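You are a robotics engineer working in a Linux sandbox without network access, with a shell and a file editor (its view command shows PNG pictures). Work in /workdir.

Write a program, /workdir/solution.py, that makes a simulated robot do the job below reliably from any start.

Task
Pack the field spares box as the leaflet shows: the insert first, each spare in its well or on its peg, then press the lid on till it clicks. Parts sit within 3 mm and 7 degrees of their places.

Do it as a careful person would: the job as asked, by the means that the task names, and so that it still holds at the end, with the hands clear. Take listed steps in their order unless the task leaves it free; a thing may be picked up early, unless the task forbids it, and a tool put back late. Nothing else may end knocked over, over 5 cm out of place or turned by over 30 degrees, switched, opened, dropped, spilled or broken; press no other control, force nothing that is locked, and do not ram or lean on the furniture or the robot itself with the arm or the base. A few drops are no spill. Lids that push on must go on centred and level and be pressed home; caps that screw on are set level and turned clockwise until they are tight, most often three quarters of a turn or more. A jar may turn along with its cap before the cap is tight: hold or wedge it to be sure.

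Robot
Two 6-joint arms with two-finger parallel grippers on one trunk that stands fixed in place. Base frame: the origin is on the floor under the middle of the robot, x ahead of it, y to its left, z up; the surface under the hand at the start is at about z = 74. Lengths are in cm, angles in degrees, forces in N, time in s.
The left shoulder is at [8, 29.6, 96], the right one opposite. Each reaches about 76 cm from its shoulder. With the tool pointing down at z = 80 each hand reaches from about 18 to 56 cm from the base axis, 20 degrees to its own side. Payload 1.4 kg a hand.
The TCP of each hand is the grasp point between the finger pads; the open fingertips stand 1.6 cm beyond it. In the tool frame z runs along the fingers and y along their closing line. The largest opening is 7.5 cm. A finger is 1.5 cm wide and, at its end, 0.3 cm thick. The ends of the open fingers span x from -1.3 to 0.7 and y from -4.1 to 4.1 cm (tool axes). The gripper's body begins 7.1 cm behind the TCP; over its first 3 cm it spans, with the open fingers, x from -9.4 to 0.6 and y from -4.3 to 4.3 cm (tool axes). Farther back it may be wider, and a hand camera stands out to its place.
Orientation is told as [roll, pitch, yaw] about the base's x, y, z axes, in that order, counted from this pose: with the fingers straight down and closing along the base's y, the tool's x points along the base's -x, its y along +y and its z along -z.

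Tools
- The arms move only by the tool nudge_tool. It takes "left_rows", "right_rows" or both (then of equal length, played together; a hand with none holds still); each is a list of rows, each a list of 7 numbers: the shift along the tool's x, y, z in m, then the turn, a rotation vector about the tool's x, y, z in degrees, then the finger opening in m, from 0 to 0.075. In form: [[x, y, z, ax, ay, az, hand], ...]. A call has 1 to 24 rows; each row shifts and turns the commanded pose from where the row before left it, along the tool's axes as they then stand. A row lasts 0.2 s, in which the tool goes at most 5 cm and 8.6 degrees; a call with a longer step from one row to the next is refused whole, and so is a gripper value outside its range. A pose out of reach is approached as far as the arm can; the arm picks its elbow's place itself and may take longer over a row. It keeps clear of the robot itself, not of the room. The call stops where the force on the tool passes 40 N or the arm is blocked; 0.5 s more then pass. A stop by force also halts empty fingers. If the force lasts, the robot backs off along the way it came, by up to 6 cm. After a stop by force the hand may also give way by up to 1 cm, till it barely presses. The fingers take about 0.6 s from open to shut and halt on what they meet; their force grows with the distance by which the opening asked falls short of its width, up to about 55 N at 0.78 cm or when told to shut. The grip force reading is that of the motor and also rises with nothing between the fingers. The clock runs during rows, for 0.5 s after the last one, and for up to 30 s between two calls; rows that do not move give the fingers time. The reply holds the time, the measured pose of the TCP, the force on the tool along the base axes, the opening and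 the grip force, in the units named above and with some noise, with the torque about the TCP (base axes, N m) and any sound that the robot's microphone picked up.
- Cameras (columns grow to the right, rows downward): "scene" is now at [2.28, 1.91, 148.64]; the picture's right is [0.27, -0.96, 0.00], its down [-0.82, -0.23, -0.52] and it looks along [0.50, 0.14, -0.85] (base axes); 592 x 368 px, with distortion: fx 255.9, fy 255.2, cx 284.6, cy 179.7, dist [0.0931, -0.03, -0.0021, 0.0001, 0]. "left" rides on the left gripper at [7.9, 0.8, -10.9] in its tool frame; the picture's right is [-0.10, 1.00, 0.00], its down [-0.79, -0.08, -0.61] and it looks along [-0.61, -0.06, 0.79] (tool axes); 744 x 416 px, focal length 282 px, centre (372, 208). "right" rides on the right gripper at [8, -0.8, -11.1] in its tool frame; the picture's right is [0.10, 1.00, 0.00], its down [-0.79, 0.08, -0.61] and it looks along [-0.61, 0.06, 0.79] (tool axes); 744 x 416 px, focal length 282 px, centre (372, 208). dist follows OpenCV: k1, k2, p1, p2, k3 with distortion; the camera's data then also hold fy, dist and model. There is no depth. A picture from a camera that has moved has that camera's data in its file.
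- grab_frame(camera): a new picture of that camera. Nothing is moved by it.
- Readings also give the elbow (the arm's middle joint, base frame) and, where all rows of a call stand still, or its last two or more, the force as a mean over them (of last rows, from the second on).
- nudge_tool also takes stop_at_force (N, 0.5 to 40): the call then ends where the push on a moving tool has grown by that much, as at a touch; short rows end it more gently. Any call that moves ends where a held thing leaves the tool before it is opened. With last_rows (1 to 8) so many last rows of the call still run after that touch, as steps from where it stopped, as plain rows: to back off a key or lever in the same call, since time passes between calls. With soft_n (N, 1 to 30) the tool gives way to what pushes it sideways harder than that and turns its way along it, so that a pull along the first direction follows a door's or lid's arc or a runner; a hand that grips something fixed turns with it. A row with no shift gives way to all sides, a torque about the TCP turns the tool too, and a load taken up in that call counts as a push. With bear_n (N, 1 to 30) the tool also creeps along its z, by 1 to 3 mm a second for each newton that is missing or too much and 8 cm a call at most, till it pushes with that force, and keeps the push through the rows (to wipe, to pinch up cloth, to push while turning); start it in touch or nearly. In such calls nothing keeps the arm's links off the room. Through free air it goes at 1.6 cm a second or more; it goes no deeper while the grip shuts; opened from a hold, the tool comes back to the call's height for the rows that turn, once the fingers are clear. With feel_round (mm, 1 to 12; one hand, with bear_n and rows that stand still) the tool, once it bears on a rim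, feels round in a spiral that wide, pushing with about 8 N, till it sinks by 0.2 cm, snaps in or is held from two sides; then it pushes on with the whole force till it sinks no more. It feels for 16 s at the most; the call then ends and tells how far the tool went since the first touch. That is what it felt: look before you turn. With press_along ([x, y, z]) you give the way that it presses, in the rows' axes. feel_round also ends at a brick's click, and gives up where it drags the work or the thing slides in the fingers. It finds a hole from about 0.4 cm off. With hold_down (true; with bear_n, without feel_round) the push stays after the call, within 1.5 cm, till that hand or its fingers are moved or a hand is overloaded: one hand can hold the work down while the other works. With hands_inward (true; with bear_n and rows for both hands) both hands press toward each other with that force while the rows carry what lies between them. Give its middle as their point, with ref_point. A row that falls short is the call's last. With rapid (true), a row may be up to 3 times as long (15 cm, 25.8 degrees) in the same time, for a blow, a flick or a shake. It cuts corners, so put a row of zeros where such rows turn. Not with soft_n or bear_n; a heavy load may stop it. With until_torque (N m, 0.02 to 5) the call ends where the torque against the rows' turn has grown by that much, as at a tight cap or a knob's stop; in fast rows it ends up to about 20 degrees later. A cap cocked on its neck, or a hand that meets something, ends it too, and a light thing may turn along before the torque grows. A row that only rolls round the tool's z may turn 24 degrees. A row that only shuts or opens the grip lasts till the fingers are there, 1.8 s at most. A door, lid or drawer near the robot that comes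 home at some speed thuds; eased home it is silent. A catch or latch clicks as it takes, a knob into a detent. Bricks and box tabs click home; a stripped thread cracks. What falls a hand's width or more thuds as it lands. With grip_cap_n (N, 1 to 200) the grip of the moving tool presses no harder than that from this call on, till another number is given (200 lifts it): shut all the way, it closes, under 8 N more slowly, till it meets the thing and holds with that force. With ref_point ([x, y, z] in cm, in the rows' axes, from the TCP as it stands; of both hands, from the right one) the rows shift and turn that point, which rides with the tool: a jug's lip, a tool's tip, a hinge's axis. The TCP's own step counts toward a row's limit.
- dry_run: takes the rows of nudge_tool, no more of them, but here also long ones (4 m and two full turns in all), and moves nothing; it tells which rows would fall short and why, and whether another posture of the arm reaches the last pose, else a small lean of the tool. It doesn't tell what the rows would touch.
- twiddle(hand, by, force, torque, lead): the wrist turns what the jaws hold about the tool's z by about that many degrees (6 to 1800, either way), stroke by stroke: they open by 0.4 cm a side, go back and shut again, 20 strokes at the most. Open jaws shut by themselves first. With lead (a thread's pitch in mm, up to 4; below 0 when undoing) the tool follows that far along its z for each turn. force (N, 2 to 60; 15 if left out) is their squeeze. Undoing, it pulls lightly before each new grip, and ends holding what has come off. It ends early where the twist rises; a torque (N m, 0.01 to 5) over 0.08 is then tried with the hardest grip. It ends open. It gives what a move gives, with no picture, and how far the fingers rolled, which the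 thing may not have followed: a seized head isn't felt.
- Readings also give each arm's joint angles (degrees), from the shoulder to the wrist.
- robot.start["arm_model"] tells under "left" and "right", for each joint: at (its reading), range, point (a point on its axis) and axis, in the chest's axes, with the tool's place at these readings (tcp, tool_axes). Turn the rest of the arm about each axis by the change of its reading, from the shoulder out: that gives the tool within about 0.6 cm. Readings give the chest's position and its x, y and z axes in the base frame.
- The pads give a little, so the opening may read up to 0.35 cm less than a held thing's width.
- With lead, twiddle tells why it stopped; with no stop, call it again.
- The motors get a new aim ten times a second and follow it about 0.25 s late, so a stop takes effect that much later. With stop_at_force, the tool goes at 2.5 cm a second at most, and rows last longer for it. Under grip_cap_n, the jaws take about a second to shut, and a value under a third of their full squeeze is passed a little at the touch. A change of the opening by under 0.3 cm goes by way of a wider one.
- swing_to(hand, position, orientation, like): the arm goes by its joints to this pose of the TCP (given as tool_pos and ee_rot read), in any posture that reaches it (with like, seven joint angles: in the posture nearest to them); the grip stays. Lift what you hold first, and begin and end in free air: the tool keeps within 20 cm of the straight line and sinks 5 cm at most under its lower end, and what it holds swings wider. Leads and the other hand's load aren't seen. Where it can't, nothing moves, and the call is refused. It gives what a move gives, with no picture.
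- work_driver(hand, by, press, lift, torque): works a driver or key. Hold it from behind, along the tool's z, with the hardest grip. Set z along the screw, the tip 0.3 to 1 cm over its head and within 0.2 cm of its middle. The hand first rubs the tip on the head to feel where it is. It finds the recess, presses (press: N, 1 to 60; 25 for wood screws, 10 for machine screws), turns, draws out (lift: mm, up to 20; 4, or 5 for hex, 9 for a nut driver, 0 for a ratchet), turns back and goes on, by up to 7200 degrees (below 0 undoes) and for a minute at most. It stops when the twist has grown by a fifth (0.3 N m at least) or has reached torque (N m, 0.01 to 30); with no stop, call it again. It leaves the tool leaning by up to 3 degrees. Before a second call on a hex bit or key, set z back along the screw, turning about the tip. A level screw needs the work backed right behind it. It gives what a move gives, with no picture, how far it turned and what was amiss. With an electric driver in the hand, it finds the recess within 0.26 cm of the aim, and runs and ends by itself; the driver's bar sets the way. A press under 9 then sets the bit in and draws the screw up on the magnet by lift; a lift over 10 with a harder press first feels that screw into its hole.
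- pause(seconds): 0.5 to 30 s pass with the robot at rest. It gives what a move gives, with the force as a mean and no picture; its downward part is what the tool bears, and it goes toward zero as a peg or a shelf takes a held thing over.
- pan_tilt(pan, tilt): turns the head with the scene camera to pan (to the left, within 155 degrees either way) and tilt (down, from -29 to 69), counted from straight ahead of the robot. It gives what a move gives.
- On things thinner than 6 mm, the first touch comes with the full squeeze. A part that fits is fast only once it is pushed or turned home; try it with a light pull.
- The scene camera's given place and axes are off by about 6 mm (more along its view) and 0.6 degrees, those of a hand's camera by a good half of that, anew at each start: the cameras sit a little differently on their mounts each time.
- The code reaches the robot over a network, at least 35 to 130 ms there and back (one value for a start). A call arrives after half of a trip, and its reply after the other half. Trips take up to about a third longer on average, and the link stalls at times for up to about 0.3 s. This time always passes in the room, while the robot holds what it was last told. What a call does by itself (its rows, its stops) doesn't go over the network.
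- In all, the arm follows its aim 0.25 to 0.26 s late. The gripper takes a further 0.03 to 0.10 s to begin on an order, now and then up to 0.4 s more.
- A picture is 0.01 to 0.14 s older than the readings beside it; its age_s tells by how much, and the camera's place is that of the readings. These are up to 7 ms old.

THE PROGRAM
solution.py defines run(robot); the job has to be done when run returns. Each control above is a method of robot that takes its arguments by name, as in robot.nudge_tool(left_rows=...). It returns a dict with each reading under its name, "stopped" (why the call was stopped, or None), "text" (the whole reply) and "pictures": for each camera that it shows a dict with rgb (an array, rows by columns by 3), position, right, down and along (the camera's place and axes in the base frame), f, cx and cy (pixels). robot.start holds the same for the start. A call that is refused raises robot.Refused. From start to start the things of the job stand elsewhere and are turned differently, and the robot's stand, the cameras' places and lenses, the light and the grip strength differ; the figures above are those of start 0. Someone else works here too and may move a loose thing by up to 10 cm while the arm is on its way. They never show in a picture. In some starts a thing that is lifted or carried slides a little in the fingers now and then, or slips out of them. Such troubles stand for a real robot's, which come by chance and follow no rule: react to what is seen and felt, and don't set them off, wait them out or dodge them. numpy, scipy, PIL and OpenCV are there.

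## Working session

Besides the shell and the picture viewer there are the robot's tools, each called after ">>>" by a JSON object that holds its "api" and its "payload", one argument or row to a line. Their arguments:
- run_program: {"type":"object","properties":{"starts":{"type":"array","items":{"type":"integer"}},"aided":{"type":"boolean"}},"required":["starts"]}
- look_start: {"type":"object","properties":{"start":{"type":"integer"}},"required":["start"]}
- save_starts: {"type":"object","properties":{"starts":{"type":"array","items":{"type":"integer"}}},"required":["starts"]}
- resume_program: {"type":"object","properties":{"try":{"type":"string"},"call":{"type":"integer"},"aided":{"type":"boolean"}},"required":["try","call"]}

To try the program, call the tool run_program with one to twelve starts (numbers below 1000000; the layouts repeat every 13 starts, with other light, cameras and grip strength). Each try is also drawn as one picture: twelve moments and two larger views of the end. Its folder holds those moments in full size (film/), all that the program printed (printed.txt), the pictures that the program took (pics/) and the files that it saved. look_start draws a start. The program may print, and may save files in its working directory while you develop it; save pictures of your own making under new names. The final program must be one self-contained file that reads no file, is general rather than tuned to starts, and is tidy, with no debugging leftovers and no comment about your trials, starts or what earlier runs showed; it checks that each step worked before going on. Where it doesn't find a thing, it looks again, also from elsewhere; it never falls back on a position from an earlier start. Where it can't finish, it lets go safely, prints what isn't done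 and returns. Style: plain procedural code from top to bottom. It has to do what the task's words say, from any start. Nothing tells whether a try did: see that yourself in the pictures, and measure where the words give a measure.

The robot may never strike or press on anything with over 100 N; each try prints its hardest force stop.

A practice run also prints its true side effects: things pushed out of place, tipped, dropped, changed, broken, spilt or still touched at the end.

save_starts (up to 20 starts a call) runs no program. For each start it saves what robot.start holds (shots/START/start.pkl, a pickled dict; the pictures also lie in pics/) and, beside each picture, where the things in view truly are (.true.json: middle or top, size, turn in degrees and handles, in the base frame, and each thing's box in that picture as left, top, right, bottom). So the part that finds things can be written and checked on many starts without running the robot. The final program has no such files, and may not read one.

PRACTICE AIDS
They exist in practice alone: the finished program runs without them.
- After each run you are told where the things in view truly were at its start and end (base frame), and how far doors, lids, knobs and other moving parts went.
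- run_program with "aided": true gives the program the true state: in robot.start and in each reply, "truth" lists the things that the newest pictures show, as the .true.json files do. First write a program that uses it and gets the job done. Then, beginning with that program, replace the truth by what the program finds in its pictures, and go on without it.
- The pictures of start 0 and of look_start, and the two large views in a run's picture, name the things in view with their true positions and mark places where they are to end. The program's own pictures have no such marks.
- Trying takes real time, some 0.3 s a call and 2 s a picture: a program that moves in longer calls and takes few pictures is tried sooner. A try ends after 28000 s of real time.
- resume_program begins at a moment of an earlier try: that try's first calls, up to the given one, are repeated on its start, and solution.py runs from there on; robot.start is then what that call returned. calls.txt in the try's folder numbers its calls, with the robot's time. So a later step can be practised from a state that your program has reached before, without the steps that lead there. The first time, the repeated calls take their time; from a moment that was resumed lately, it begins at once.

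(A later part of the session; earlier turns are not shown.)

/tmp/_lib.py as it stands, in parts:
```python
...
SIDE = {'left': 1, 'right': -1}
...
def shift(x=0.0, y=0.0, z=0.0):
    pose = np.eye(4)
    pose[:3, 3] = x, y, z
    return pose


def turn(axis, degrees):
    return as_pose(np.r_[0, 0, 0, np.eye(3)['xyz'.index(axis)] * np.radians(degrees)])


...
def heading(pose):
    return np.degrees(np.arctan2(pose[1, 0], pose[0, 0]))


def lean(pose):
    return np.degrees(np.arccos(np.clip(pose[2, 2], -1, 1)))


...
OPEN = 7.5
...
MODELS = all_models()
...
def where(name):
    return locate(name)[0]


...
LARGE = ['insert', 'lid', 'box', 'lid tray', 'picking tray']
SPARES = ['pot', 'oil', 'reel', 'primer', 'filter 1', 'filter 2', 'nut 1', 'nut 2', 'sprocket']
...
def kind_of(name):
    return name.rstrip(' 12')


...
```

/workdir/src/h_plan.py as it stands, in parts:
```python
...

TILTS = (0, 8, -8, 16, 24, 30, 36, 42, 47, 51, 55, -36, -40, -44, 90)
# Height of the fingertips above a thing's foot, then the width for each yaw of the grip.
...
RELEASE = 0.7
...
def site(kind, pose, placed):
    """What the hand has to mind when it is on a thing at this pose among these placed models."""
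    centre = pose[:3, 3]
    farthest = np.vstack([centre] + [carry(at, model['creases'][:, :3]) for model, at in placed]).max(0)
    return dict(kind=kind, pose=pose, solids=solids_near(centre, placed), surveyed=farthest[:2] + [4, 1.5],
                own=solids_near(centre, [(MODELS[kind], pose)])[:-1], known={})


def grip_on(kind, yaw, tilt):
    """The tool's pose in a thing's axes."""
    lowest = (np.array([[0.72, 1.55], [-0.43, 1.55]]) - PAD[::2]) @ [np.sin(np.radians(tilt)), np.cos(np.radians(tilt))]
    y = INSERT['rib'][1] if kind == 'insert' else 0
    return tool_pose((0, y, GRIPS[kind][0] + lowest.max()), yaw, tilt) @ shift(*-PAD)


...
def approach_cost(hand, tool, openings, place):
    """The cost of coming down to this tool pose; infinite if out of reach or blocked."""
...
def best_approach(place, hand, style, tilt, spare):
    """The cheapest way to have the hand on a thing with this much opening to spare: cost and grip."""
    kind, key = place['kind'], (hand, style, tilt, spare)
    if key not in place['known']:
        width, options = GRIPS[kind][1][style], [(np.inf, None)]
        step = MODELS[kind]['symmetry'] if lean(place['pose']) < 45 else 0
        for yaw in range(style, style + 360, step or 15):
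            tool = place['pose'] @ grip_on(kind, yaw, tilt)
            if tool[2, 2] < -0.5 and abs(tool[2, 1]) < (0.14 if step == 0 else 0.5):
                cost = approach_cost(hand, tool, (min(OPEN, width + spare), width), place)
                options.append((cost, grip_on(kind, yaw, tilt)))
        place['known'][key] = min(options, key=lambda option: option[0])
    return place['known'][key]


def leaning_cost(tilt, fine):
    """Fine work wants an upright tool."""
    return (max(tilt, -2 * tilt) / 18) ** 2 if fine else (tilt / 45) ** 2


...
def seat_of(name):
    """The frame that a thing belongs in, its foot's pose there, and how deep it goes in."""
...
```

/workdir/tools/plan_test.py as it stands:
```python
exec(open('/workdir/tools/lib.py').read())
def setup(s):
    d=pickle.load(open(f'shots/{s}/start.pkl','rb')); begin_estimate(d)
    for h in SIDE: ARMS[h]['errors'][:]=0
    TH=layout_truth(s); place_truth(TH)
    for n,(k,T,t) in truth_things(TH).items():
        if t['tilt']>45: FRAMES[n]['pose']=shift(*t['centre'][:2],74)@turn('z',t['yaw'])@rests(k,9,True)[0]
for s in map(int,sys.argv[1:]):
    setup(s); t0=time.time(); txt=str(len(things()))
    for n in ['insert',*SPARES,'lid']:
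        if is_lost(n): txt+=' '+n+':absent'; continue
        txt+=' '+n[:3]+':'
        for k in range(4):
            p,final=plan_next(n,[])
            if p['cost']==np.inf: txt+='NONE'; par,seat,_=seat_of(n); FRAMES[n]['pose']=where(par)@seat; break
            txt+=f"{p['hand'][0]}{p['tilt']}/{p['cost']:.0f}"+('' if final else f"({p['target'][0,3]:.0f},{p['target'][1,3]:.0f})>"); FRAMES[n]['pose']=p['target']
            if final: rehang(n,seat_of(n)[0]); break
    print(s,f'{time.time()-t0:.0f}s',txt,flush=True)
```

```bash
cd /workdir; export OMP_NUM_THREADS=1 OPENBLAS_NUM_THREADS=1; python3 - <<'E'
p='src/h_plan.py'; s=open(p).read()
s=s.replace('''        step = MODELS[kind]['symmetry'] if lean(place['pose']) < 45 else 0
        for yaw in range(style, style + 360, step or 15):
            tool = place['pose'] @ grip_on(kind, yaw, tilt)
            if tool[2, 2] < -0.5 and abs(tool[2, 1]) < (0.14 if step == 0 else 0.5):
                cost = approach_cost(hand, tool, (min(OPEN, width + spare), width), place)
                options.append((cost, grip_on(kind, yaw, tilt)))
''','''        for yaw in range(style, style + 360, MODELS[kind]['symmetry'] if kind in LARGE else 15):
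            tool = place['pose'] @ grip_on(kind, yaw, tilt)
            if tool[2, 2] < -0.5 and abs(tool[2, 1]) < (0.5 if kind in LARGE else 0.14):
                cost = approach_cost(hand, tool, (min(OPEN, width + spare), width), place)
                off_flats = (yaw + 30) % 60 - 30 if kind == 'nut' and spare != RELEASE else 0
                options.append((cost + (off_flats / 12) ** 2, grip_on(kind, yaw, tilt)))
''')
s=s.replace("47, 51, 55, -36","47, 51, 53, 55, -36")
open(p,'w').write(s)
E
cat > /tmp/v.py <<'E'
src=open('/workdir/tools/plan_test.py').read().split('for s in map')[0]; exec(src)
for s in (2,6,12,0,1,8):
  setup(s)
  for yaw in (0,180):
    ip=where('box')@shift(z=.4)@turn('z',yaw); placed=[(MODELS['box'],where('box')),(MODELS['insert'],ip)]; txt=''
    for name in SPARES:
        seat=site(kind_of(name),ip@seat_of(name)[1],placed)
        c,t,h=min((leaning_cost(t,True)+best_approach(seat,h,0,t,RELEASE)[0],t,h) for t in TILTS[:9] for h in SIDE); txt+=f' {name[:3]}:{h[0]}{t}/{c:.1f}'
        placed.append((MODELS[seat['kind']],seat['pose']))
    print(s,where('box')[:2,3],round(heading(ip)),txt,flush=True)
E
python3 /tmp/v.py
```

```text
2 [52.3 19.5] -94  pot:l36/4.8 oil:l16/1.2 ree:l30/6.0 pri:l8/0.2 fil:l0/3.3 fil:l0/4.7 nut:l0/3.7 nut:l0/2.9 spr:l16/5.0
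2 [52.3 19.5] 86  pot:l-8/1.8 oil:l0/0.2 ree:l0/4.5 pri:l24/1.8 fil:l0/4.0 fil:l16/5.0 nut:l8/4.4 nut:l0/3.2 spr:l0/3.8
6 [58.3 22.2] 1  pot:l36/5.2 oil:l0/1.0 ree:l0/4.4 pri:l0/3.0 fil:l0/3.0 fil:l8/4.3 nut:l24/6.5 nut:l30/3.7 spr:l30/8.9
6 [58.3 22.2] -179  pot:l-8/2.6 oil:l-8/3.4 ree:l36/6.2 pri:l24/3.6 fil:l36/5.8 fil:l24/6.1 nut:l0/4.8 nut:l0/2.7 spr:l0/4.5
12 [54.4 26.1] -89  pot:l36/4.8 oil:l16/1.2 ree:l30/6.0 pri:l8/0.2 fil:l0/3.4 fil:l0/4.7 nut:l0/3.7 nut:l0/2.9 spr:l16/5.0
12 [54.4 26.1] 91  pot:l-8/2.2 oil:l0/0.2 ree:l0/4.5 pri:l24/1.8 fil:l24/4.4 fil:l16/5.0 nut:l0/5.1 nut:l-8/3.5 spr:l0/3.8
0 [53.  17.5] 85  pot:l-8/2.2 oil:l0/0.2 ree:l0/4.5 pri:l24/1.8 fil:l24/4.4 fil:l16/5.0 nut:l8/4.8 nut:l-8/3.4 spr:l0/3.8
0 [53.  17.5] -95  pot:l36/4.8 oil:l16/1.2 ree:l30/6.0 pri:l8/0.2 fil:l0/3.3 fil:l0/4.7 nut:l0/3.7 nut:l0/2.9 spr:l16/5.0
1 [54.1 15.2] 177  pot:l-8/2.2 oil:l0/1.6 ree:l36/6.2 pri:l0/2.0 fil:l24/4.6 fil:l16/5.2 nut:l0/4.7 nut:l0/2.7 spr:l0/4.4
1 [54.1 15.2] -3  pot:l36/4.9 oil:l0/0.4 ree:l0/4.3 pri:l8/1.3 fil:l0/3.0 fil:l8/4.3 nut:l16/5.2 nut:l30/3.7 spr:l0/5.0
8 [53.   9.2] -88  pot:l36/4.7 oil:l16/1.3 ree:l-8/5.5 pri:l8/0.3 fil:l0/3.2 fil:l8/4.7 nut:l8/4.0 nut:l-8/3.5 spr:l24/6.1
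8 [53.   9.2] 92  pot:l0/4.3 oil:l8/0.3 ree:l-8/6.2 pri:l24/1.8 fil:l30/4.9 fil:l24/4.9 nut:l16/5.5 nut:l0/3.5 spr:l0/4.1
```

```bash
cd /workdir && ls src tools && wc -l src/* && cat src/a_*.py src/b_*.py
```

```text
src:
a_geometry.py
b_models.py
c_filter.py
d_vision.py
e_seeing.py
f_finding.py
g_motion.py
h_plan.py

tools:
G.json
an5.py
ba.py
ba_ins.py
dev.py
devlib.py
edge.py
errfit.py
errfit2.py
exlib.py
find_test.py
kin.py
kin0.py
layouts.pkl
lib.py
mk.sh
plan_test.py
rect.py
sheet.py
src_v1
  117 src/a_geometry.py
  225 src/b_models.py
  154 src/c_filter.py
  199 src/d_vision.py
   92 src/e_seeing.py
  129 src/f_finding.py
  230 src/g_motion.py
  217 src/h_plan.py
 1363 total
"""Pack the field spares box: the insert, the nine spares, then the lid.

Lengths are in cm and joint angles in degrees; poses are 4 x 4 matrices.
Outline models of the things are fitted to every picture. A Kalman filter joins
the fits into one estimate of the things, the cameras and the arms' errors.
"""
import functools
import itertools

import cv2
import numpy as np
from scipy.spatial import ConvexHull
from scipy.spatial.transform import Rotation

# ---------------------------------------------------------------- geometry

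TABLE = 74.0
TRAY_FLOOR = 0.4
SIDE = {'left': 1, 'right': -1}
DOWN = np.diag([-1.0, 1.0, -1.0, 1.0])
JOINT_LOW = np.array([-148, -88, 2, -88, 2, -118])
JOINT_HIGH = np.array([173, 118, 175, 88, 178, 118])
UPPER_ARM, FOREARM, FOREARM_BEND = 26.4, np.hypot(24.5, 6), np.arctan2(6, 24.5)


def unit(v):
    return v / (np.linalg.norm(v, axis=-1, keepdims=True) + 1e-12)


def shift(x=0.0, y=0.0, z=0.0):
    pose = np.eye(4)
    pose[:3, 3] = x, y, z
    return pose


def turn(axis, degrees):
    return as_pose(np.r_[0, 0, 0, np.eye(3)['xyz'.index(axis)] * np.radians(degrees)])


def as_pose(step):
    """The pose for a shift and a rotation vector (radians)."""
    pose = shift(*step[:3])
    pose[:3, :3] = cv2.Rodrigues(np.array(step[3:], float))[0]
    return pose


def as_step(pose):
    return np.r_[pose[:3, 3], Rotation.from_matrix(pose[:3, :3]).as_rotvec()]


def inverse(pose):
    back = np.eye(4)
    back[:3, :3] = pose[:3, :3].T
    back[:3, 3] = -pose[:3, 3] @ pose[:3, :3]
    return back


def carry(pose, points):
    return points @ pose[:3, :3].T + pose[:3, 3]


def adjoint(pose):
    """Turns a small step in a pose's own axes into a twist in its parent's."""
    matrix = np.zeros((6, 6))
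    matrix[:3, :3] = matrix[3:, 3:] = pose[:3, :3]
    matrix[:3, 3:] = np.cross(pose[:3, 3], pose[:3, :3].T).T
    return matrix


def heading(pose):
    return np.degrees(np.arctan2(pose[1, 0], pose[0, 0]))


def lean(pose):
    return np.degrees(np.arccos(np.clip(pose[2, 2], -1, 1)))


def tool_pose(position, yaw, tilt, roll=0.0):
    """Fingers down, leaning by tilt toward yaw, with the camera on the near side."""
    return shift(*position) @ turn('z', yaw) @ turn('y', -tilt) @ DOWN @ turn('z', roll)


def arm_chain(hand, joints):
    """The tool's pose, and each joint's axis and a point on it."""
    side = SIDE[hand]
    axes = np.array([[0, 0, -side], [0, 1, 0], [0, 1, 0], [0, 1, 0], [side, 0, 0], [0, 0, side]], float)
    links = [(6, 30 * side, 96), (2, 0, 0), (0, 0, UPPER_ARM), (24.5, 0, 6), (0, 0, -7.4), (0, 0, 0)]
    angles = np.radians(joints - np.array([0, 0, 90, 90, 90, 0]))
    pose, points = np.eye(4), np.zeros((6, 3))
    for j in range(6):
        pose = pose @ as_pose(np.r_[links[j], axes[j] * angles[j]])
        axes[j], points[j] = pose[:3, :3] @ axes[j], pose[:3, 3]
    return pose @ shift(-4.4, 0, -16.63) @ DOWN, axes, points


def joints_for(hand, poses):
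    """Joint angles for one tool pose or an array of them; NaN beyond the arm's length."""
    side = SIDE[hand]
    x_axis, y_axis, z_axis, place = (poses[..., :3, k] for k in range(4))
    wrist = place - 16.63 * z_axis - 4.4 * x_axis - [6, 30 * side, 96]
    azimuth = np.arctan2(wrist[..., 1], wrist[..., 0])
    cos, sin = np.cos(azimuth), np.sin(azimuth)
    out_z = cos * z_axis[..., 0] + sin * z_axis[..., 1]
    across_x, across_y, across_z = (cos * a[..., 1] - sin * a[..., 0] for a in (x_axis, y_axis, z_axis))
    pitch = np.arctan2(-out_z, -z_axis[..., 2])
    out = np.hypot(wrist[..., 0], wrist[..., 1]) - 2 + 7.4 * np.sin(pitch)
    up = wrist[..., 2] + 7.4 * np.cos(pitch)
    fold = (out ** 2 + up ** 2 - UPPER_ARM ** 2 - FOREARM ** 2) / (2 * UPPER_ARM * FOREARM)
    bend = np.arccos(np.where(np.abs(fold) < 1, fold, np.nan))
    shoulder = np.arctan2(out, up) - np.arctan2(FOREARM * np.sin(bend), UPPER_ARM + FOREARM * np.cos(bend))
    elbow = bend + FOREARM_BEND
    return np.degrees(np.stack([
        -side * azimuth, shoulder, elbow, np.pi + pitch - shoulder - elbow,
        np.pi / 2 + side * np.arcsin(np.clip(across_z, -1, 1)),
        side * np.arctan2(-across_x, across_y)], axis=-1))


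# ---------------------------------------------------------------- models
# A model has creases (points with their direction), skin (points with their
# normal, colour and whether the surface is curved) and convex solids (planes).

ANY, ORANGE, RED, YELLOW, GREEN, BLUE, TEAL, PALE, DARK, GREY = range(10)
# Hue, half its range, then the ranges of saturation and brightness, for each colour from ORANGE on.
COLOURS = [(17, 11, 0.5, 1, 0.35, 1), (3, 10, 0.55, 1, 0.2, 1), (49, 9, 0.5, 1, 0.45, 1), (118, 30, 0.15, 1, 0.2, 1),
           (222, 20, 0.2, 1, 0.25, 1), (178, 28, 0.15, 1, 0.15, 1), (0, 180, 0, 0.42, 0.35, 1),
           (0, 180, 0, 1, 0, 0.24), (0, 180, 0, 0.27, 0, 1)]
BOX = dict(length=20.95, width=12.55, height=5.75, wall=0.27, floor=0.18)
INSERT = dict(length=20.12, width=11.73, foot=0.4, well=0.3, top=1.42, peg=2.72, rib=(0, -0.3, 3.28, 0.88, 3.92))
LID = dict(length=21.0, width=12.65, plug=0.6, top=0.8, handle=(0, 0, 5.75, 1.05, 2.55))
# Each spare's seat in the leaflet's order: kind, x and y on the insert, radius of the well or peg.
SEATS = [
    ('pot', 7.2, 2.8, 1.84), ('oil', -1.8, 3.4, 1.34), ('reel', -7.0, 2.6, 2.14),
    ('primer', -0.4, -3.6, 1.14), ('filter', -8.0, -3.4, 0.78), ('filter', -4.6, -3.4, 0.78),
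    ('nut', 4.0, -3.4, 0.39), ('nut', 7.8, -3.4, 0.39), ('sprocket', 2.6, 3.4, 0.72)]
ON_PEG = ('nut', 'sprocket')
# Turned shapes from the foot up: radius, height, and the colour up to the next point.
PROFILES = {
    'pot': [(1.8, 0, PALE), (1.8, 2.2, GREEN), (1.8, 3.1, GREEN), (0, 3.1, ANY)],
    'oil': [(1.27, 0, RED), (1.27, 2.6, RED), (1.18, 2.85, RED), (0.88, 3.0, PALE), (0.88, 3.92, PALE), (0, 3.92, ANY)],
    'reel': [(2.1, 0, BLUE), (2.1, 0.31, PALE), (2.1, 2.73, BLUE), (2.1, 3.01, BLUE), (0, 3.01, ANY)],
    'primer': [(1.08, 0, DARK), (1.08, 1.27, ANY), (0.99, 1.27, YELLOW), (0.99, 2.25, YELLOW), (0.87, 2.64, YELLOW),
               (0.64, 2.92, YELLOW), (0.29, 3.07, YELLOW), (0, 3.11, ANY)],
    'filter': [(0.74, 0, DARK), (0.74, 0.35, PALE), (0.74, 2.4, DARK), (0.74, 2.86, GREY), (0.23, 2.86, ANY),
               (0.23, 3.63, ANY), (0, 3.63, ANY)],
    'sprocket': [(1.65, 0, DARK), (1.65, 1.24, GREY), (0.75, 1.24, DARK), (0, 1.24, ANY)]}
NUT = dict(flats=1.64, height=1.6, hole=0.48)
# A finger from its tip back: z, its two edges along x, and its thickness.
FINGER = [(1.55, -0.43, 0.72, 0.24), (-1.05, -2.4, 0.72, 0.67), (-4.4, -4.8, 0.72, 2.0), (-7.1, -7.0, 0.72, 2.1)]
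OPEN = 7.5


def new_model():
    return dict(creases=[], skin=[], solids=[])


def spread(start, end, step):
    """Evenly spaced points between two ends."""
    count = max(1, round(np.linalg.norm(np.subtract(end, start)) / step))
    return start + np.outer((np.arange(count) + 0.5) / count, np.subtract(end, start))


def circle(count):
    angle = np.arange(count) * 2 * np.pi / count
    return np.c_[np.cos(angle), np.sin(angle), np.zeros(count)]


def rectangle(x, y, length, width, z):
    return np.array([[x + a * length / 2, y + b * width / 2, z] for a, b in ((1, 1), (-1, 1), (-1, -1), (1, -1))])


def add_line(model, start, end, step):
    points = spread(start, end, step)
    model['creases'].append(np.c_[points, np.tile(unit(np.subtract(end, start)), (len(points), 1))])


def add_outline(model, corners, step):
    for start, end in zip(corners, np.roll(corners, -1, axis=0)):
        add_line(model, start, end, step)


def add_circle(model, centre, radius):
    ring = circle(int(np.clip(radius * 24, 12, 36)))
    model['creases'].append(np.c_[centre + radius * ring, np.cross([0, 0, 1], ring)])


def add_skin(model, points, normals, colour, curved=False):
    ones = np.ones((len(points), 1))
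    model['skin'].append(np.c_[points, ones * normals, ones * colour, ones * curved])


def add_face(model, corners, colour, step):
    """Colour samples on a rectangle whose corners run anticlockwise seen from outside."""
    along, across = corners[1] - corners[0], corners[3] - corners[0]
    points = spread(corners[0], corners[1], step)[:, None] + spread(np.zeros(3), across, step)
    add_skin(model, points.reshape(-1, 3), unit(np.cross(along, across)), colour)


def add_solid(model, corners):
    model['solids'].append(np.unique(ConvexHull(corners).equations.round(6), axis=0))
    model.setdefault('corners', []).append(corners)


def add_prism(model, foot, height, colour, step):
    top = foot + [0, 0, height]
    add_solid(model, np.r_[foot, top])
    add_outline(model, foot, step)
    add_outline(model, top, step)
    for k in range(len(foot)):
        add_line(model, foot[k], top[k], step)
        add_face(model, np.array([foot[k - 1], foot[k], top[k], top[k - 1]]), colour, 3 * step)


def add_turned(model, profile, x=0.0, y=0.0):
    ring, last = circle(36), None
    for (r0, z0, colour), (r1, z1, _) in zip(profile, profile[1:]):
        slope = unit(np.array([z1 - z0, r0 - r1]))
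        if last is None or colour != last[1] or slope @ last[0] < 0.8:
            add_circle(model, [x, y, z0], r0)
        last = slope, colour
        for r, z in spread((r0, z0), (r1, z1), 0.25):
            add_skin(model, [x, y, z] + r * ring, slope[0] * ring + [0, 0, slope[1]], colour, slope[0] > 0.1)
        if z1 > z0:
            add_solid(model, np.r_[[x, y, z0] + r0 * ring[::3], [x, y, z1] + r1 * ring[::3]])


def finished(model, symmetry):
    """Packs a model into arrays. It looks the same after a turn by symmetry degrees (0: any turn)."""
    planes = np.tile([0.0, 0.0, 0.0, -1.0], (len(model['solids']), max(map(len, model['solids'])), 1))
    for k, solid in enumerate(model['solids']):
        planes[k, :len(solid)] = solid
    corners = np.vstack(model['corners'])
    low, high = corners.min(0), corners.max(0)
    middle = (low + high) / 2
    return dict(creases=np.vstack(model['creases']), skin=np.vstack(model['skin'] or [np.zeros((0, 8))]),
                planes=planes, size=high - low, middle=middle, symmetry=symmetry,
                radius=np.linalg.norm(corners - middle, axis=1).max())


def box_model():
    model = new_model()
    length, width, height, wall, floor = BOX.values()
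    outer = rectangle(0, 0, length, width, 0)
    inner = rectangle(0, 0, length - 2 * wall, width - 2 * wall, floor)
    outer_top, inner_top = outer + [0, 0, height], inner + [0, 0, height - floor]
    for outline in (outer, outer_top, inner_top, inner):
        add_outline(model, outline, 0.5)
    for k in range(4):
        add_line(model, outer[k], outer_top[k], 0.5)
        add_solid(model, np.array([c[j] for c in (outer, outer_top, inner_top, inner) for j in (k - 1, k)]))
        add_face(model, np.array([inner[k], inner[k - 1], inner_top[k - 1], inner_top[k]]), ORANGE, 2)
        if k % 2 == 0:
            add_face(model, np.array([outer[k - 1], outer[k], outer_top[k], outer_top[k - 1]]), ORANGE, 2)
    add_face(model, inner, ORANGE, 2)
    return finished(model, 180)


def insert_model():
    model = new_model()
    length, width, top = INSERT['length'], INSERT['width'], INSERT['top']
    add_prism(model, rectangle(0, 0, length, width, 0), top, DARK, 0.5)
    add_face(model, rectangle(0, 0, length, width, top), GREY, 1.5)
    add_prism(model, rectangle(*INSERT['rib'][:4], top), INSERT['rib'][4] - top, DARK, 0.4)
    for kind, x, y, radius in SEATS:
        if kind in ON_PEG:
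            add_turned(model, [(radius, top, ANY), (radius, INSERT['peg'], ANY), (0, INSERT['peg'], ANY)], x, y)
        else:
            add_circle(model, [x, y, top], radius)
    return finished(model, 360)


def lid_model():
    model = new_model()
    length, width, plug, top = LID['length'], LID['width'], LID['plug'], LID['top']
    add_prism(model, rectangle(0, 0, length, width, plug), top - plug, ORANGE, 0.5)
    add_face(model, rectangle(0, 0, length, width, top), ORANGE, 1.5)
    add_solid(model, np.vstack([rectangle(0, 0, length - 2 * BOX['wall'], width - 2 * BOX['wall'], z) for z in (0, plug)]))
    add_prism(model, rectangle(*LID['handle'][:4], top), LID['handle'][4] - top, DARK, 0.3)
    return finished(model, 180)


def tray_model(length, width, rings=()):
    model = new_model()
    outer = rectangle(0, 0, length, width, 0)
    inner = rectangle(0, 0, length - 1, width - 1, TRAY_FLOOR)
    outer_top, inner_top = outer + [0, 0, 1.2], inner + [0, 0, 1.2 - TRAY_FLOOR]
    for outline in (outer, outer_top - [0, 0, 0.1], inner):
        add_outline(model, outline, 0.7)
    for k in range(4):
        add_solid(model, np.array([c[j] for c in (outer, outer_top, inner_top, inner) for j in (k - 1, k)]))
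        add_skin(model, spread(inner_top[k - 1], inner_top[k], 1.5) * [1.02, 1.02, 1], [0, 0, 1], TEAL)
    add_solid(model, np.r_[inner, inner - [0, 0, TRAY_FLOOR]])
    for x, y in rings:
        add_turned(model, [(1.1, TRAY_FLOOR, ANY), (1.1, 1.2, ANY), (0, 1.2, ANY)], x, y)
    if rings:
        add_face(model, inner, TEAL, 3)
    return finished(model, 360 if rings else 180)


def nut_model():
    model = new_model()
    flats, height, hole = NUT.values()
    add_prism(model, carry(turn('z', 30), circle(6)) * flats / np.sqrt(3), height, ANY, 0.2)
    add_circle(model, [0, 0, height], hole)
    add_skin(model, circle(12) * (hole + flats / 2) / 2 + [0, 0, height], [0, 0, 1], GREY)
    return finished(model, 60)


def turned_model(profile):
    model = new_model()
    add_turned(model, profile)
    return finished(model, 0)


def finger_sections(opening, side):
    return np.array([[[x, side * (opening / 2 + y), z] for x, y in ((back, 0), (front, 0), (front, thick), (back, thick))]
                     for z, back, front, thick in FINGER])


def gripper_model(opening):
    model = new_model()
    for side in (1, -1):
        sections = finger_sections(opening, side)
        add_outline(model, sections[0], 0.15)
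        for k in range(len(sections) - 1):
            add_solid(model, sections[k:k + 2].reshape(-1, 3))
            if k < 2:
                add_line(model, sections[k, 0], sections[k + 1, 0], 0.2)
                add_line(model, sections[k, 2], sections[k + 1, 2], 0.2)
    add_solid(model, np.r_[rectangle(-4.4, 0, 10, 11, -6.6), rectangle(-4.4, 0, 10, 11, -14)])
    return finished(model, 360)


def all_models():
    models = {kind: turned_model(profile) for kind, profile in PROFILES.items()}
    models.update(box=box_model(), insert=insert_model(), lid=lid_model(), nut=nut_model())
    models['lid tray'] = tray_model(23.7, 28.7)
    models['picking tray'] = tray_model(21.7, 21.7, [(-7.25, -7.25), (-2.35, -7.25)])
    return models


MODELS = all_models()
```

```bash
cd /workdir && cat src/c_*.py src/d_*.py
```

```text
# ---------------------------------------------------------------- the estimate
# Frames hang on one another: a thing on the room, on the box or on a hand; a
# hand on its arm's foot; a camera on its hand. Each has six error states, and
# each arm sixteen more: joint offsets, flex under its weight and gear play.

ARM_SPREAD = np.r_[1, 1, 1, 3, 3, 4, [0.3] * 4, [0.05] * 6]
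ARM_USUAL = np.r_[[0.0] * 6, 0.2, 0.3, 0.35, 0.5, 0.18, 0.07, 0.05, 0.07, 0.13, 0.1]
WOBBLE = np.diag(np.r_[[0.04] * 3, np.radians([0.12] * 3)] ** 2)
STATES = 200
FRAMES, ARMS, STATE = {}, {}, {}


def doubt(across, up, tilt, yaw, axes=np.eye(4)):
    """The covariance of a pose, from its standard deviations in the given axes."""
    factor = adjoint(axes) * np.r_[across, across, up, np.radians([tilt, tilt, yaw])]
    return factor @ factor.T


def room_axes(pose):
    """The room's axes at a pose's origin, as seen from that pose."""
    return inverse(pose) @ shift(*pose[:3, 3])


def set_frame(name, parent, pose, cov, **more):
    """Places a frame anew, forgetting what was known of it."""
    if name not in FRAMES:
        first = 2 * len(ARM_SPREAD) + 6 * len(FRAMES)
        FRAMES[name] = dict(states=slice(first, first + 6))
    FRAMES[name].update(more, parent=parent, pose=pose)
    own = FRAMES[name]['states']
    STATE['cov'][own] = STATE['cov'][:, own] = 0
    STATE['cov'][own, own] = cov


def is_lost(name):
    """Whether a frame's place is unknown, or that of one it hangs on."""
    return name is not None and (name not in FRAMES or FRAMES[name].get('lost') or is_lost(FRAMES[name]['parent']))


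def loosen(name, cov):
    own = FRAMES[name]['states']
    STATE['cov'][own, own] += cov


def rehang(name, parent):
    """Hangs a frame on another parent without moving it or losing what is known."""
    pose, slope = between(parent, name)
    change = np.eye(STATES)
    change[FRAMES[name]['states']] = slope
    STATE['cov'] = change @ STATE['cov'] @ change.T
    FRAMES[name].update(parent=parent, pose=pose)


def joint_errors(hand, joints, lag):
    """How each of an arm's states adds to its joint angles."""
    tool, axes, points = arm_chain(hand, joints)
    weight_at = carry(tool, np.array([2.0, 0, -11]))
    lever = np.einsum('ij,ij->i', axes, np.cross(weight_at - points, [0, 0, -1])) / [1, 40, 25, 10, 10, 1]
    return np.c_[np.eye(6), np.diag(lever)[:, 1:5], -np.diag(np.r_[np.clip(lag[0] / 0.3, -1, 1), lag[1:]])]


def note_joints(hand, joints):
    """Takes in a reading. The part of the arm's error that follows no rule fades as it moves or is led anew."""
    arm, own = ARMS[hand], FRAMES[hand]['states']
    lag = arm['command'] - joints
    kept = np.exp(-np.linalg.norm(joints - arm['joints']) / 25 - np.linalg.norm(lag - arm['lag']) / 12)
    STATE['cov'][own] *= kept
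    STATE['cov'][:, own] *= kept
    loosen(hand, WOBBLE * (1 - kept ** 2))
    FRAMES[hand]['pose'] = as_pose(kept * as_step(FRAMES[hand]['pose']))
    arm.update(joints=joints, lag=lag, effect=joint_errors(hand, joints, lag), chain=None)


def locate(name):
    """A frame's pose in the room, and its twist for a change of each state."""
    if name is None:
        return np.eye(4), np.zeros((6, STATES))
    frame = FRAMES[name]
    pose, slope = locate(frame['parent'])
    if name in ARMS:
        arm = ARMS[name]
        if arm['chain'] is None:
            tool, axes, points = arm_chain(name, arm['joints'] + arm['effect'] @ arm['errors'])
            arm['chain'] = tool, np.radians(np.c_[np.cross(points, axes), axes].T) @ arm['effect']
        slope[:, arm['states']] = adjoint(pose) @ arm['chain'][1]
        pose = pose @ arm['chain'][0]
    pose = pose @ frame['pose']
    slope[:, frame['states']] = adjoint(pose)
    return pose, slope


def where(name):
    return locate(name)[0]


def between(first, second):
    """The second frame as seen from the first, and its step for a change of each state."""
    (pose_a, slope_a), (pose_b, slope_b) = locate(first), locate(second)
    return inverse(pose_a) @ pose_b, adjoint(inverse(pose_b)) @ (slope_b - slope_a)


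def learn(slope, information, pull):
    """Kalman update by a measurement of one relative pose, given in information form."""
    cov = STATE['cov']
    gain = cov @ slope.T @ np.linalg.inv(information @ slope @ cov @ slope.T + np.eye(6))
    change = gain @ pull
    cov = cov - gain @ information @ slope @ cov
    STATE['cov'] = (cov + cov.T) / 2
    for frame in FRAMES.values():
        frame['pose'] = frame['pose'] @ as_pose(change[frame['states']])
    for arm in ARMS.values():
        arm.update(errors=arm['errors'] + change[arm['states']], chain=None)


def read_tool(reply, hand):
    pose = shift(*reply[hand + '_tool_pos'])
    pose[:3, :3] = Rotation.from_euler('xyz', reply[hand + '_ee_rot'], degrees=True).as_matrix()
    return pose @ DOWN


def joints_near(hand, joints, spread_of_joints, pose):
    """The joint angles that agree best with a reading of them and a reading of the tool's pose."""
    tool, axes, points = arm_chain(hand, joints)
    weights = 1 / np.r_[[0.012] * 3, np.radians([0.04] * 3)]
    slope = np.radians(np.c_[np.cross(axes, tool[:3, 3] - points), axes]) * weights
    miss = np.r_[pose[:3, 3] - tool[:3, 3], as_step(pose @ inverse(tool))[3:]] * weights
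    return joints + np.linalg.solve(slope @ slope.T + np.eye(6) / spread_of_joints ** 2, slope @ miss)


def read_joints(reply, hand):
    return joints_near(hand, np.delete(reply[hand + '_joint angles'], 2), 0.035, read_tool(reply, hand))


def read_camera(picture):
    pose = shift(*picture['position'])
    pose[:3, :3] = Rotation.from_matrix(np.transpose([picture['right'], picture['down'], picture['along']])).as_matrix()
    return pose


def begin_estimate(start):
    FRAMES.clear()
    STATE.update(cov=np.zeros((STATES, STATES)), random=np.random.default_rng(0))
    for k, hand in enumerate(SIDE):
        tool = read_tool(start, hand)
        joints, own = read_joints(start, hand), slice(k * len(ARM_SPREAD), (k + 1) * len(ARM_SPREAD))
        mount = inverse(tool) @ read_camera(start['pictures'][hand])
        ARMS[hand] = dict(states=own, errors=ARM_USUAL.copy(), joints=joints, command=joints, lag=0, mount=mount)
        STATE['cov'][own, own] = np.diag(ARM_SPREAD ** 2)
        set_frame(hand + ' foot', None, np.eye(4), doubt(0.5, 0.5, 0.4, 0.2, shift(6, 30 * SIDE[hand], 96)))
        set_frame(hand, hand + ' foot', np.eye(4), WOBBLE, model=gripper_model(start[hand + '_grip_width']))
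        set_frame(hand + ' camera', hand, mount, doubt(0.25, 0.6, 0.35, 0.35))
        note_joints(hand, joints)


# ---------------------------------------------------------------- fitting models to a picture

def colour_maps(image):
    """For each colour, how well every pixel has it (0 to 1). Glare bleaches green and blue, and turns orange yellow."""
    hue, saturation, value = cv2.split(cv2.cvtColor(np.clip(image / 255, 0, 1), cv2.COLOR_RGB2HSV))
    maps = [np.zeros_like(hue)]
    for middle, half, dullest, richest, darkest, brightest in COLOURS:
        outside = [(np.abs((hue - middle + 180) % 360 - 180) - half) / (0.6 * half),
                   (dullest - saturation) / (0.3 * dullest + 0.05), (saturation - richest) / 0.15,
                   (darkest - value) / 0.15, (value - brightest) / 0.2]
        maps.append(np.clip(1 - np.max(outside, axis=0), 0, 1))
    glare = 0.6 * ((value > 0.75) & (saturation < 0.2))
    for colour in (GREEN, BLUE):
        maps[colour] = np.maximum(maps[colour], glare)
    maps[ORANGE] = np.maximum(maps[ORANGE], 0.7 * ((value > 0.92) & (hue < 62) & (saturation > 0.08)))
    return [colour_map.astype(np.float32) for colour_map in maps]


def prepare(camera, picture):
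    """Undistorts a picture and maps its edges (as doubled angles, at three blurs) and its colours."""
    lens = np.array([[picture['f'], 0, picture['cx'] - 0.5],
                     [0, picture.get('fy', picture['f']), picture['cy'] - 0.5], [0, 0, 1]])
    rgb = np.asarray(picture['rgb'], np.float32)
    if 'dist' in picture:
        maps = cv2.initUndistortRectifyMap(lens, np.array(picture['dist'], float), None, lens, rgb.shape[1::-1], cv2.CV_32F)
        rgb = cv2.remap(rgb, *maps, cv2.INTER_CUBIC, borderMode=cv2.BORDER_REPLICATE)
    image = cv2.GaussianBlur(rgb, (0, 0), 0.6)
    dx, dy = cv2.Scharr(image, -1, 1, 0) / 32, cv2.Scharr(image, -1, 0, 1) / 32
    xx, yy, xy = (dx * dx).sum(2), (dy * dy).sum(2), (dx * dy).sum(2)
    faint = np.hypot(1.5 * np.sqrt(np.median(xx + yy)), 0.04 * image.mean(2)).astype(np.float32)
    edges = np.dstack([xx - yy, 2 * xy]) / (xx + yy + faint ** 2 + 0.1)[..., None]
    return dict(camera=camera + ' camera', image=image, faint=faint, focal=np.diag(lens)[:2], centre=lens[:2, 2],
                edges=[edges] + [cv2.GaussianBlur(edges, (0, 0), blur) for blur in (1.2, 2.5)],
                colours=colour_maps(image))


def project(shot, points):
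    return points[..., :2] / np.maximum(points[..., 2:], 0.1) * shot['focal'] + shot['centre']


def sample(image, pixels, method=cv2.INTER_LINEAR):
    """Values at an array (rows by columns by 2) of pixel positions; zero outside the picture."""
    return cv2.remap(image, pixels.astype(np.float32), None, method)


def in_picture(shot, points, border=3):
    pixels = project(shot, points)
    last = np.array(shot['image'].shape[1::-1]) - 1
    return (points[..., 2] > 2) & (pixels > border).all(-1) & (pixels < last - border).all(-1)


def blocked(model, eye, points, grow):
    """Which points lie in or behind a model's solids, seen from eye (all in the model's axes)."""
    rays = points - eye
    nearest = np.clip(rays @ (model['middle'] - eye) / (rays * rays).sum(1), 0, 1)
    near = np.linalg.norm(eye + nearest[:, None] * rays - model['middle'], axis=1) < model['radius'] + 0.3
    result = np.zeros(len(points), bool)
    if near.any():
        normals, offsets = model['planes'][..., :3], model['planes'][..., 3] - grow
        approach = np.tensordot(rays[near], normals, (1, 2)) + 1e-9
        meets = -(normals @ eye + offsets) / approach
        enters = np.where(approach < 0, meets, 0).max(2)
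        result[near] = (enters < np.where(approach > 0, meets, 1).min(2).clip(max=1)).any(1)
    return result


def scenery(shot, without=()):
    """The models that may hide something, each with its pose in the camera's axes."""
    back = inverse(where(shot['camera']))
    return [(frame['model'], back @ where(name)) for name, frame in FRAMES.items()
            if 'model' in frame and name not in without and not is_lost(name)]


def shown_points(shot, model, pose, others, most):
    """A model's edge points and colour spots that show at this pose, and how many edge points could."""
    eye, skin = inverse(pose)[:3, 3], model['skin']
    sight = unit(eye - skin[:, :3])
    facing = (sight * skin[:, 3:6]).sum(1)
    limb = (skin[:, 7] > 0) & (np.abs(facing) < 0.087 * np.linalg.norm(sight[:, :2], axis=1))
    edges = np.r_[model['creases'], np.c_[skin[limb, :3], unit(np.cross(skin[limb, 3:6], sight[limb]))]]
    spots = skin[(facing > 0.35) & (skin[:, 6] != ANY)]
    edges, spots = edges[::len(edges) // (2 * most) + 1], spots[::len(spots) // (most // 4) + 1]
    points = np.r_[edges[:, :3], spots[:, :3]]
    bare = ~blocked(model, eye, points, -0.01)
    seen = carry(pose, points)
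    shown = bare & in_picture(shot, seen)
    for other, other_pose in others:
        if shown.any():
            camera = inverse(other_pose)
            shown[shown] = ~blocked(other, camera[:3, 3], carry(camera, seen[shown]), 0.1)
    return edges[shown[:len(edges)]], spots[shown[len(edges):]], bare[:len(edges)].sum()


def outlook(shot, group, pose, others=(), most=400):
    """What a group of models, each with its pose in the group, shows at this pose (camera axes)."""
    placed = [(model, pose @ inside) for model, inside in group]
    points, directions, spots, colours, could = [], [], [], [], 0
    for k, (model, inside) in enumerate(group):
        edge, spot, bare = shown_points(shot, *placed[k], [*others, *placed[:k], *placed[k + 1:]], most)
        points.append(carry(inside, edge[:, :3]))
        directions.append(edge[:, 3:] @ inside[:3, :3].T)
        spots.append(carry(inside, spot[:, :3]))
        colours.append(spot[:, 6].astype(int))
        could += bare
    points, directions = np.vstack(points), np.vstack(directions)
    pixels = project(shot, carry(pose, points))
    du, dv = unit(project(shot, carry(pose, points + 0.01 * directions)) - pixels).T
    return dict(points=points, pixels=pixels, normals=np.c_[dv, -du], doubled=np.c_[dv * dv - du * du, -2 * du * dv],
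                spots=np.vstack(spots), colours=np.concatenate(colours), share=len(points) / max(1, could))


def pixel_slopes(shot, pose, points, normals):
    """How far each edge point moves across its edge, in pixels, for a small step of the model."""
    seen = carry(pose, points)
    across = normals * shot['focal'] / seen[:, 2:]
    push = np.c_[across, -(across * seen[:, :2]).sum(1) / seen[:, 2]] @ pose[:3, :3]
    return np.c_[push, np.cross(points, push)]


def edge_scores(shot, view, pose, steps, blur):
    """How well the model's edges lie on the picture's after each of these steps."""
    keep = slice(None, None, len(view['points']) // 100 + 1)
    points = view['points'][keep]
    moved = points + steps[:, None, :3] + np.cross(steps[:, None, 3:], points)
    return (sample(shot['edges'][blur], project(shot, carry(pose, moved))) * view['doubled'][keep]).sum(2).mean(1)


def colour_scores(shot, view, pose, shifts):
    """How well the picture has the model's colours after each of these shifts."""
    total, weight = np.zeros(len(shifts)), 1e-9
    for colour in set(view['colours']):
        spots = view['spots'][view['colours'] == colour]
        pixels = project(shot, carry(pose, spots[::len(spots) // 16 + 1] + shifts[:, None]))
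        worth = min(len(spots), 6) * (2 if colour < PALE else 1)
        total += worth * sample(shot['colours'][colour], pixels).mean(1)
        weight += worth
    return total / weight


def rough_step(shot, view, pose, cov):
    """The likeliest of many random steps of the model, narrowed down from coarse to fine."""
    slopes = pixel_slopes(shot, pose, view['points'], view['normals'])
    stiffness = slopes.T @ slopes / len(slopes)
    vagueness = np.sqrt(np.trace(stiffness @ cov))
    best, unlikely = np.zeros(6), np.linalg.inv(cov)
    for blur, width, count in ((2, np.inf, 5000), (2, 5, 1000), (1, 2, 500)):
        if vagueness > (6 if width == np.inf else width / 2):
            narrowed = np.linalg.inv(unlikely + stiffness / width ** 2)
            steps = np.r_[[best], best + STATE['random'].normal(size=(count, 6)) @ np.linalg.cholesky(narrowed).T]
            scores = edge_scores(shot, view, pose, steps, blur) - 0.003 * ((steps @ unlikely) * steps).sum(1)
            best = steps[scores.argmax()]
    return best


def nearest_edges(shot, view, reach):
    """For each edge point, how far along its normal the picture's edge lies, and whether there is one."""
    offsets = np.arange(-reach - 1, reach + 1.01, 0.5)
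    normals = view['normals']
    line = view['pixels'][:, None] + offsets[:, None] * normals[:, None]
    along = normals[:, None, ::-1] * [1, -1]
    profile = sum(sample(shot['image'], line + k * along, cv2.INTER_CUBIC) for k in (-0.8, 0, 0.8)) / 3
    strength = np.linalg.norm(profile[:, 2:] - profile[:, :-2], axis=2) / sample(shot['faint'] + 0.3, line[:, 1:-1]).clip(0.3)
    before, here, after = strength[:, :-2], strength[:, 1:-1], strength[:, 2:]
    aligned = (sample(shot['edges'][0], line[:, 2:-2]) * view['doubled'][:, None]).sum(2)
    merit = (here >= before) & (here > after) & (aligned > 0.2)
    merit = merit * np.minimum(here, 4) * np.exp(-2 * (offsets[2:-2] / reach) ** 2)
    pick = np.arange(len(merit)), merit.argmax(1)
    between_samples = (before - after)[pick] / np.minimum((before - 2 * here + after)[pick], -1e-6) / 4
    return offsets[2:-2][pick[1]] + between_samples.clip(-0.5, 0.5), merit[pick] > 0


def fit(shot, group, pose, cov, others):
    """Fits a group of models to the picture, from a pose (camera axes) known to within cov. None if too little shows."""
    cov = cov + np.eye(6) * 1e-9
    view = outlook(shot, group, pose, others)
    if len(view['points']) < 12:
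        return None
    step = rough_step(shot, view, pose, cov)
    for reach in (4, 2.5, 1.5):
        now = pose @ as_pose(step)
        view = outlook(shot, group, now, others)
        if len(view['points']) < 12:
            return None
        gaps, found = nearest_edges(shot, view, reach)
        slopes = pixel_slopes(shot, now, view['points'], view['normals'])
        wanted = gaps + slopes @ step
        distinct = len(np.unique(view['pixels'] // 4, axis=0))
        worth = min(distinct, 40) / len(gaps) / 0.4 ** 2
        for _ in range(4):
            weights = worth * found / (1 + ((wanted - slopes @ step) / (0.3 * reach)) ** 2)
            information, pull = slopes.T @ (weights[:, None] * slopes), slopes.T @ (weights * wanted)
            step = np.linalg.solve(cov @ information + np.eye(6), cov @ pull)
    misses = wanted - slopes @ step
    return dict(view, pose=pose @ as_pose(step), information=information, pull=pull, distinct=distinct,
                misses=misses, found=found, slopes=slopes, weights=weights, wanted=wanted, step=step,  # DEV
                surprise=step @ np.linalg.solve(cov, step), edge_match=np.mean(found / (1 + (misses / 0.8) ** 4)),
                colour_match=colour_scores(shot, view, now, np.zeros((1, 3)))[0])
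```

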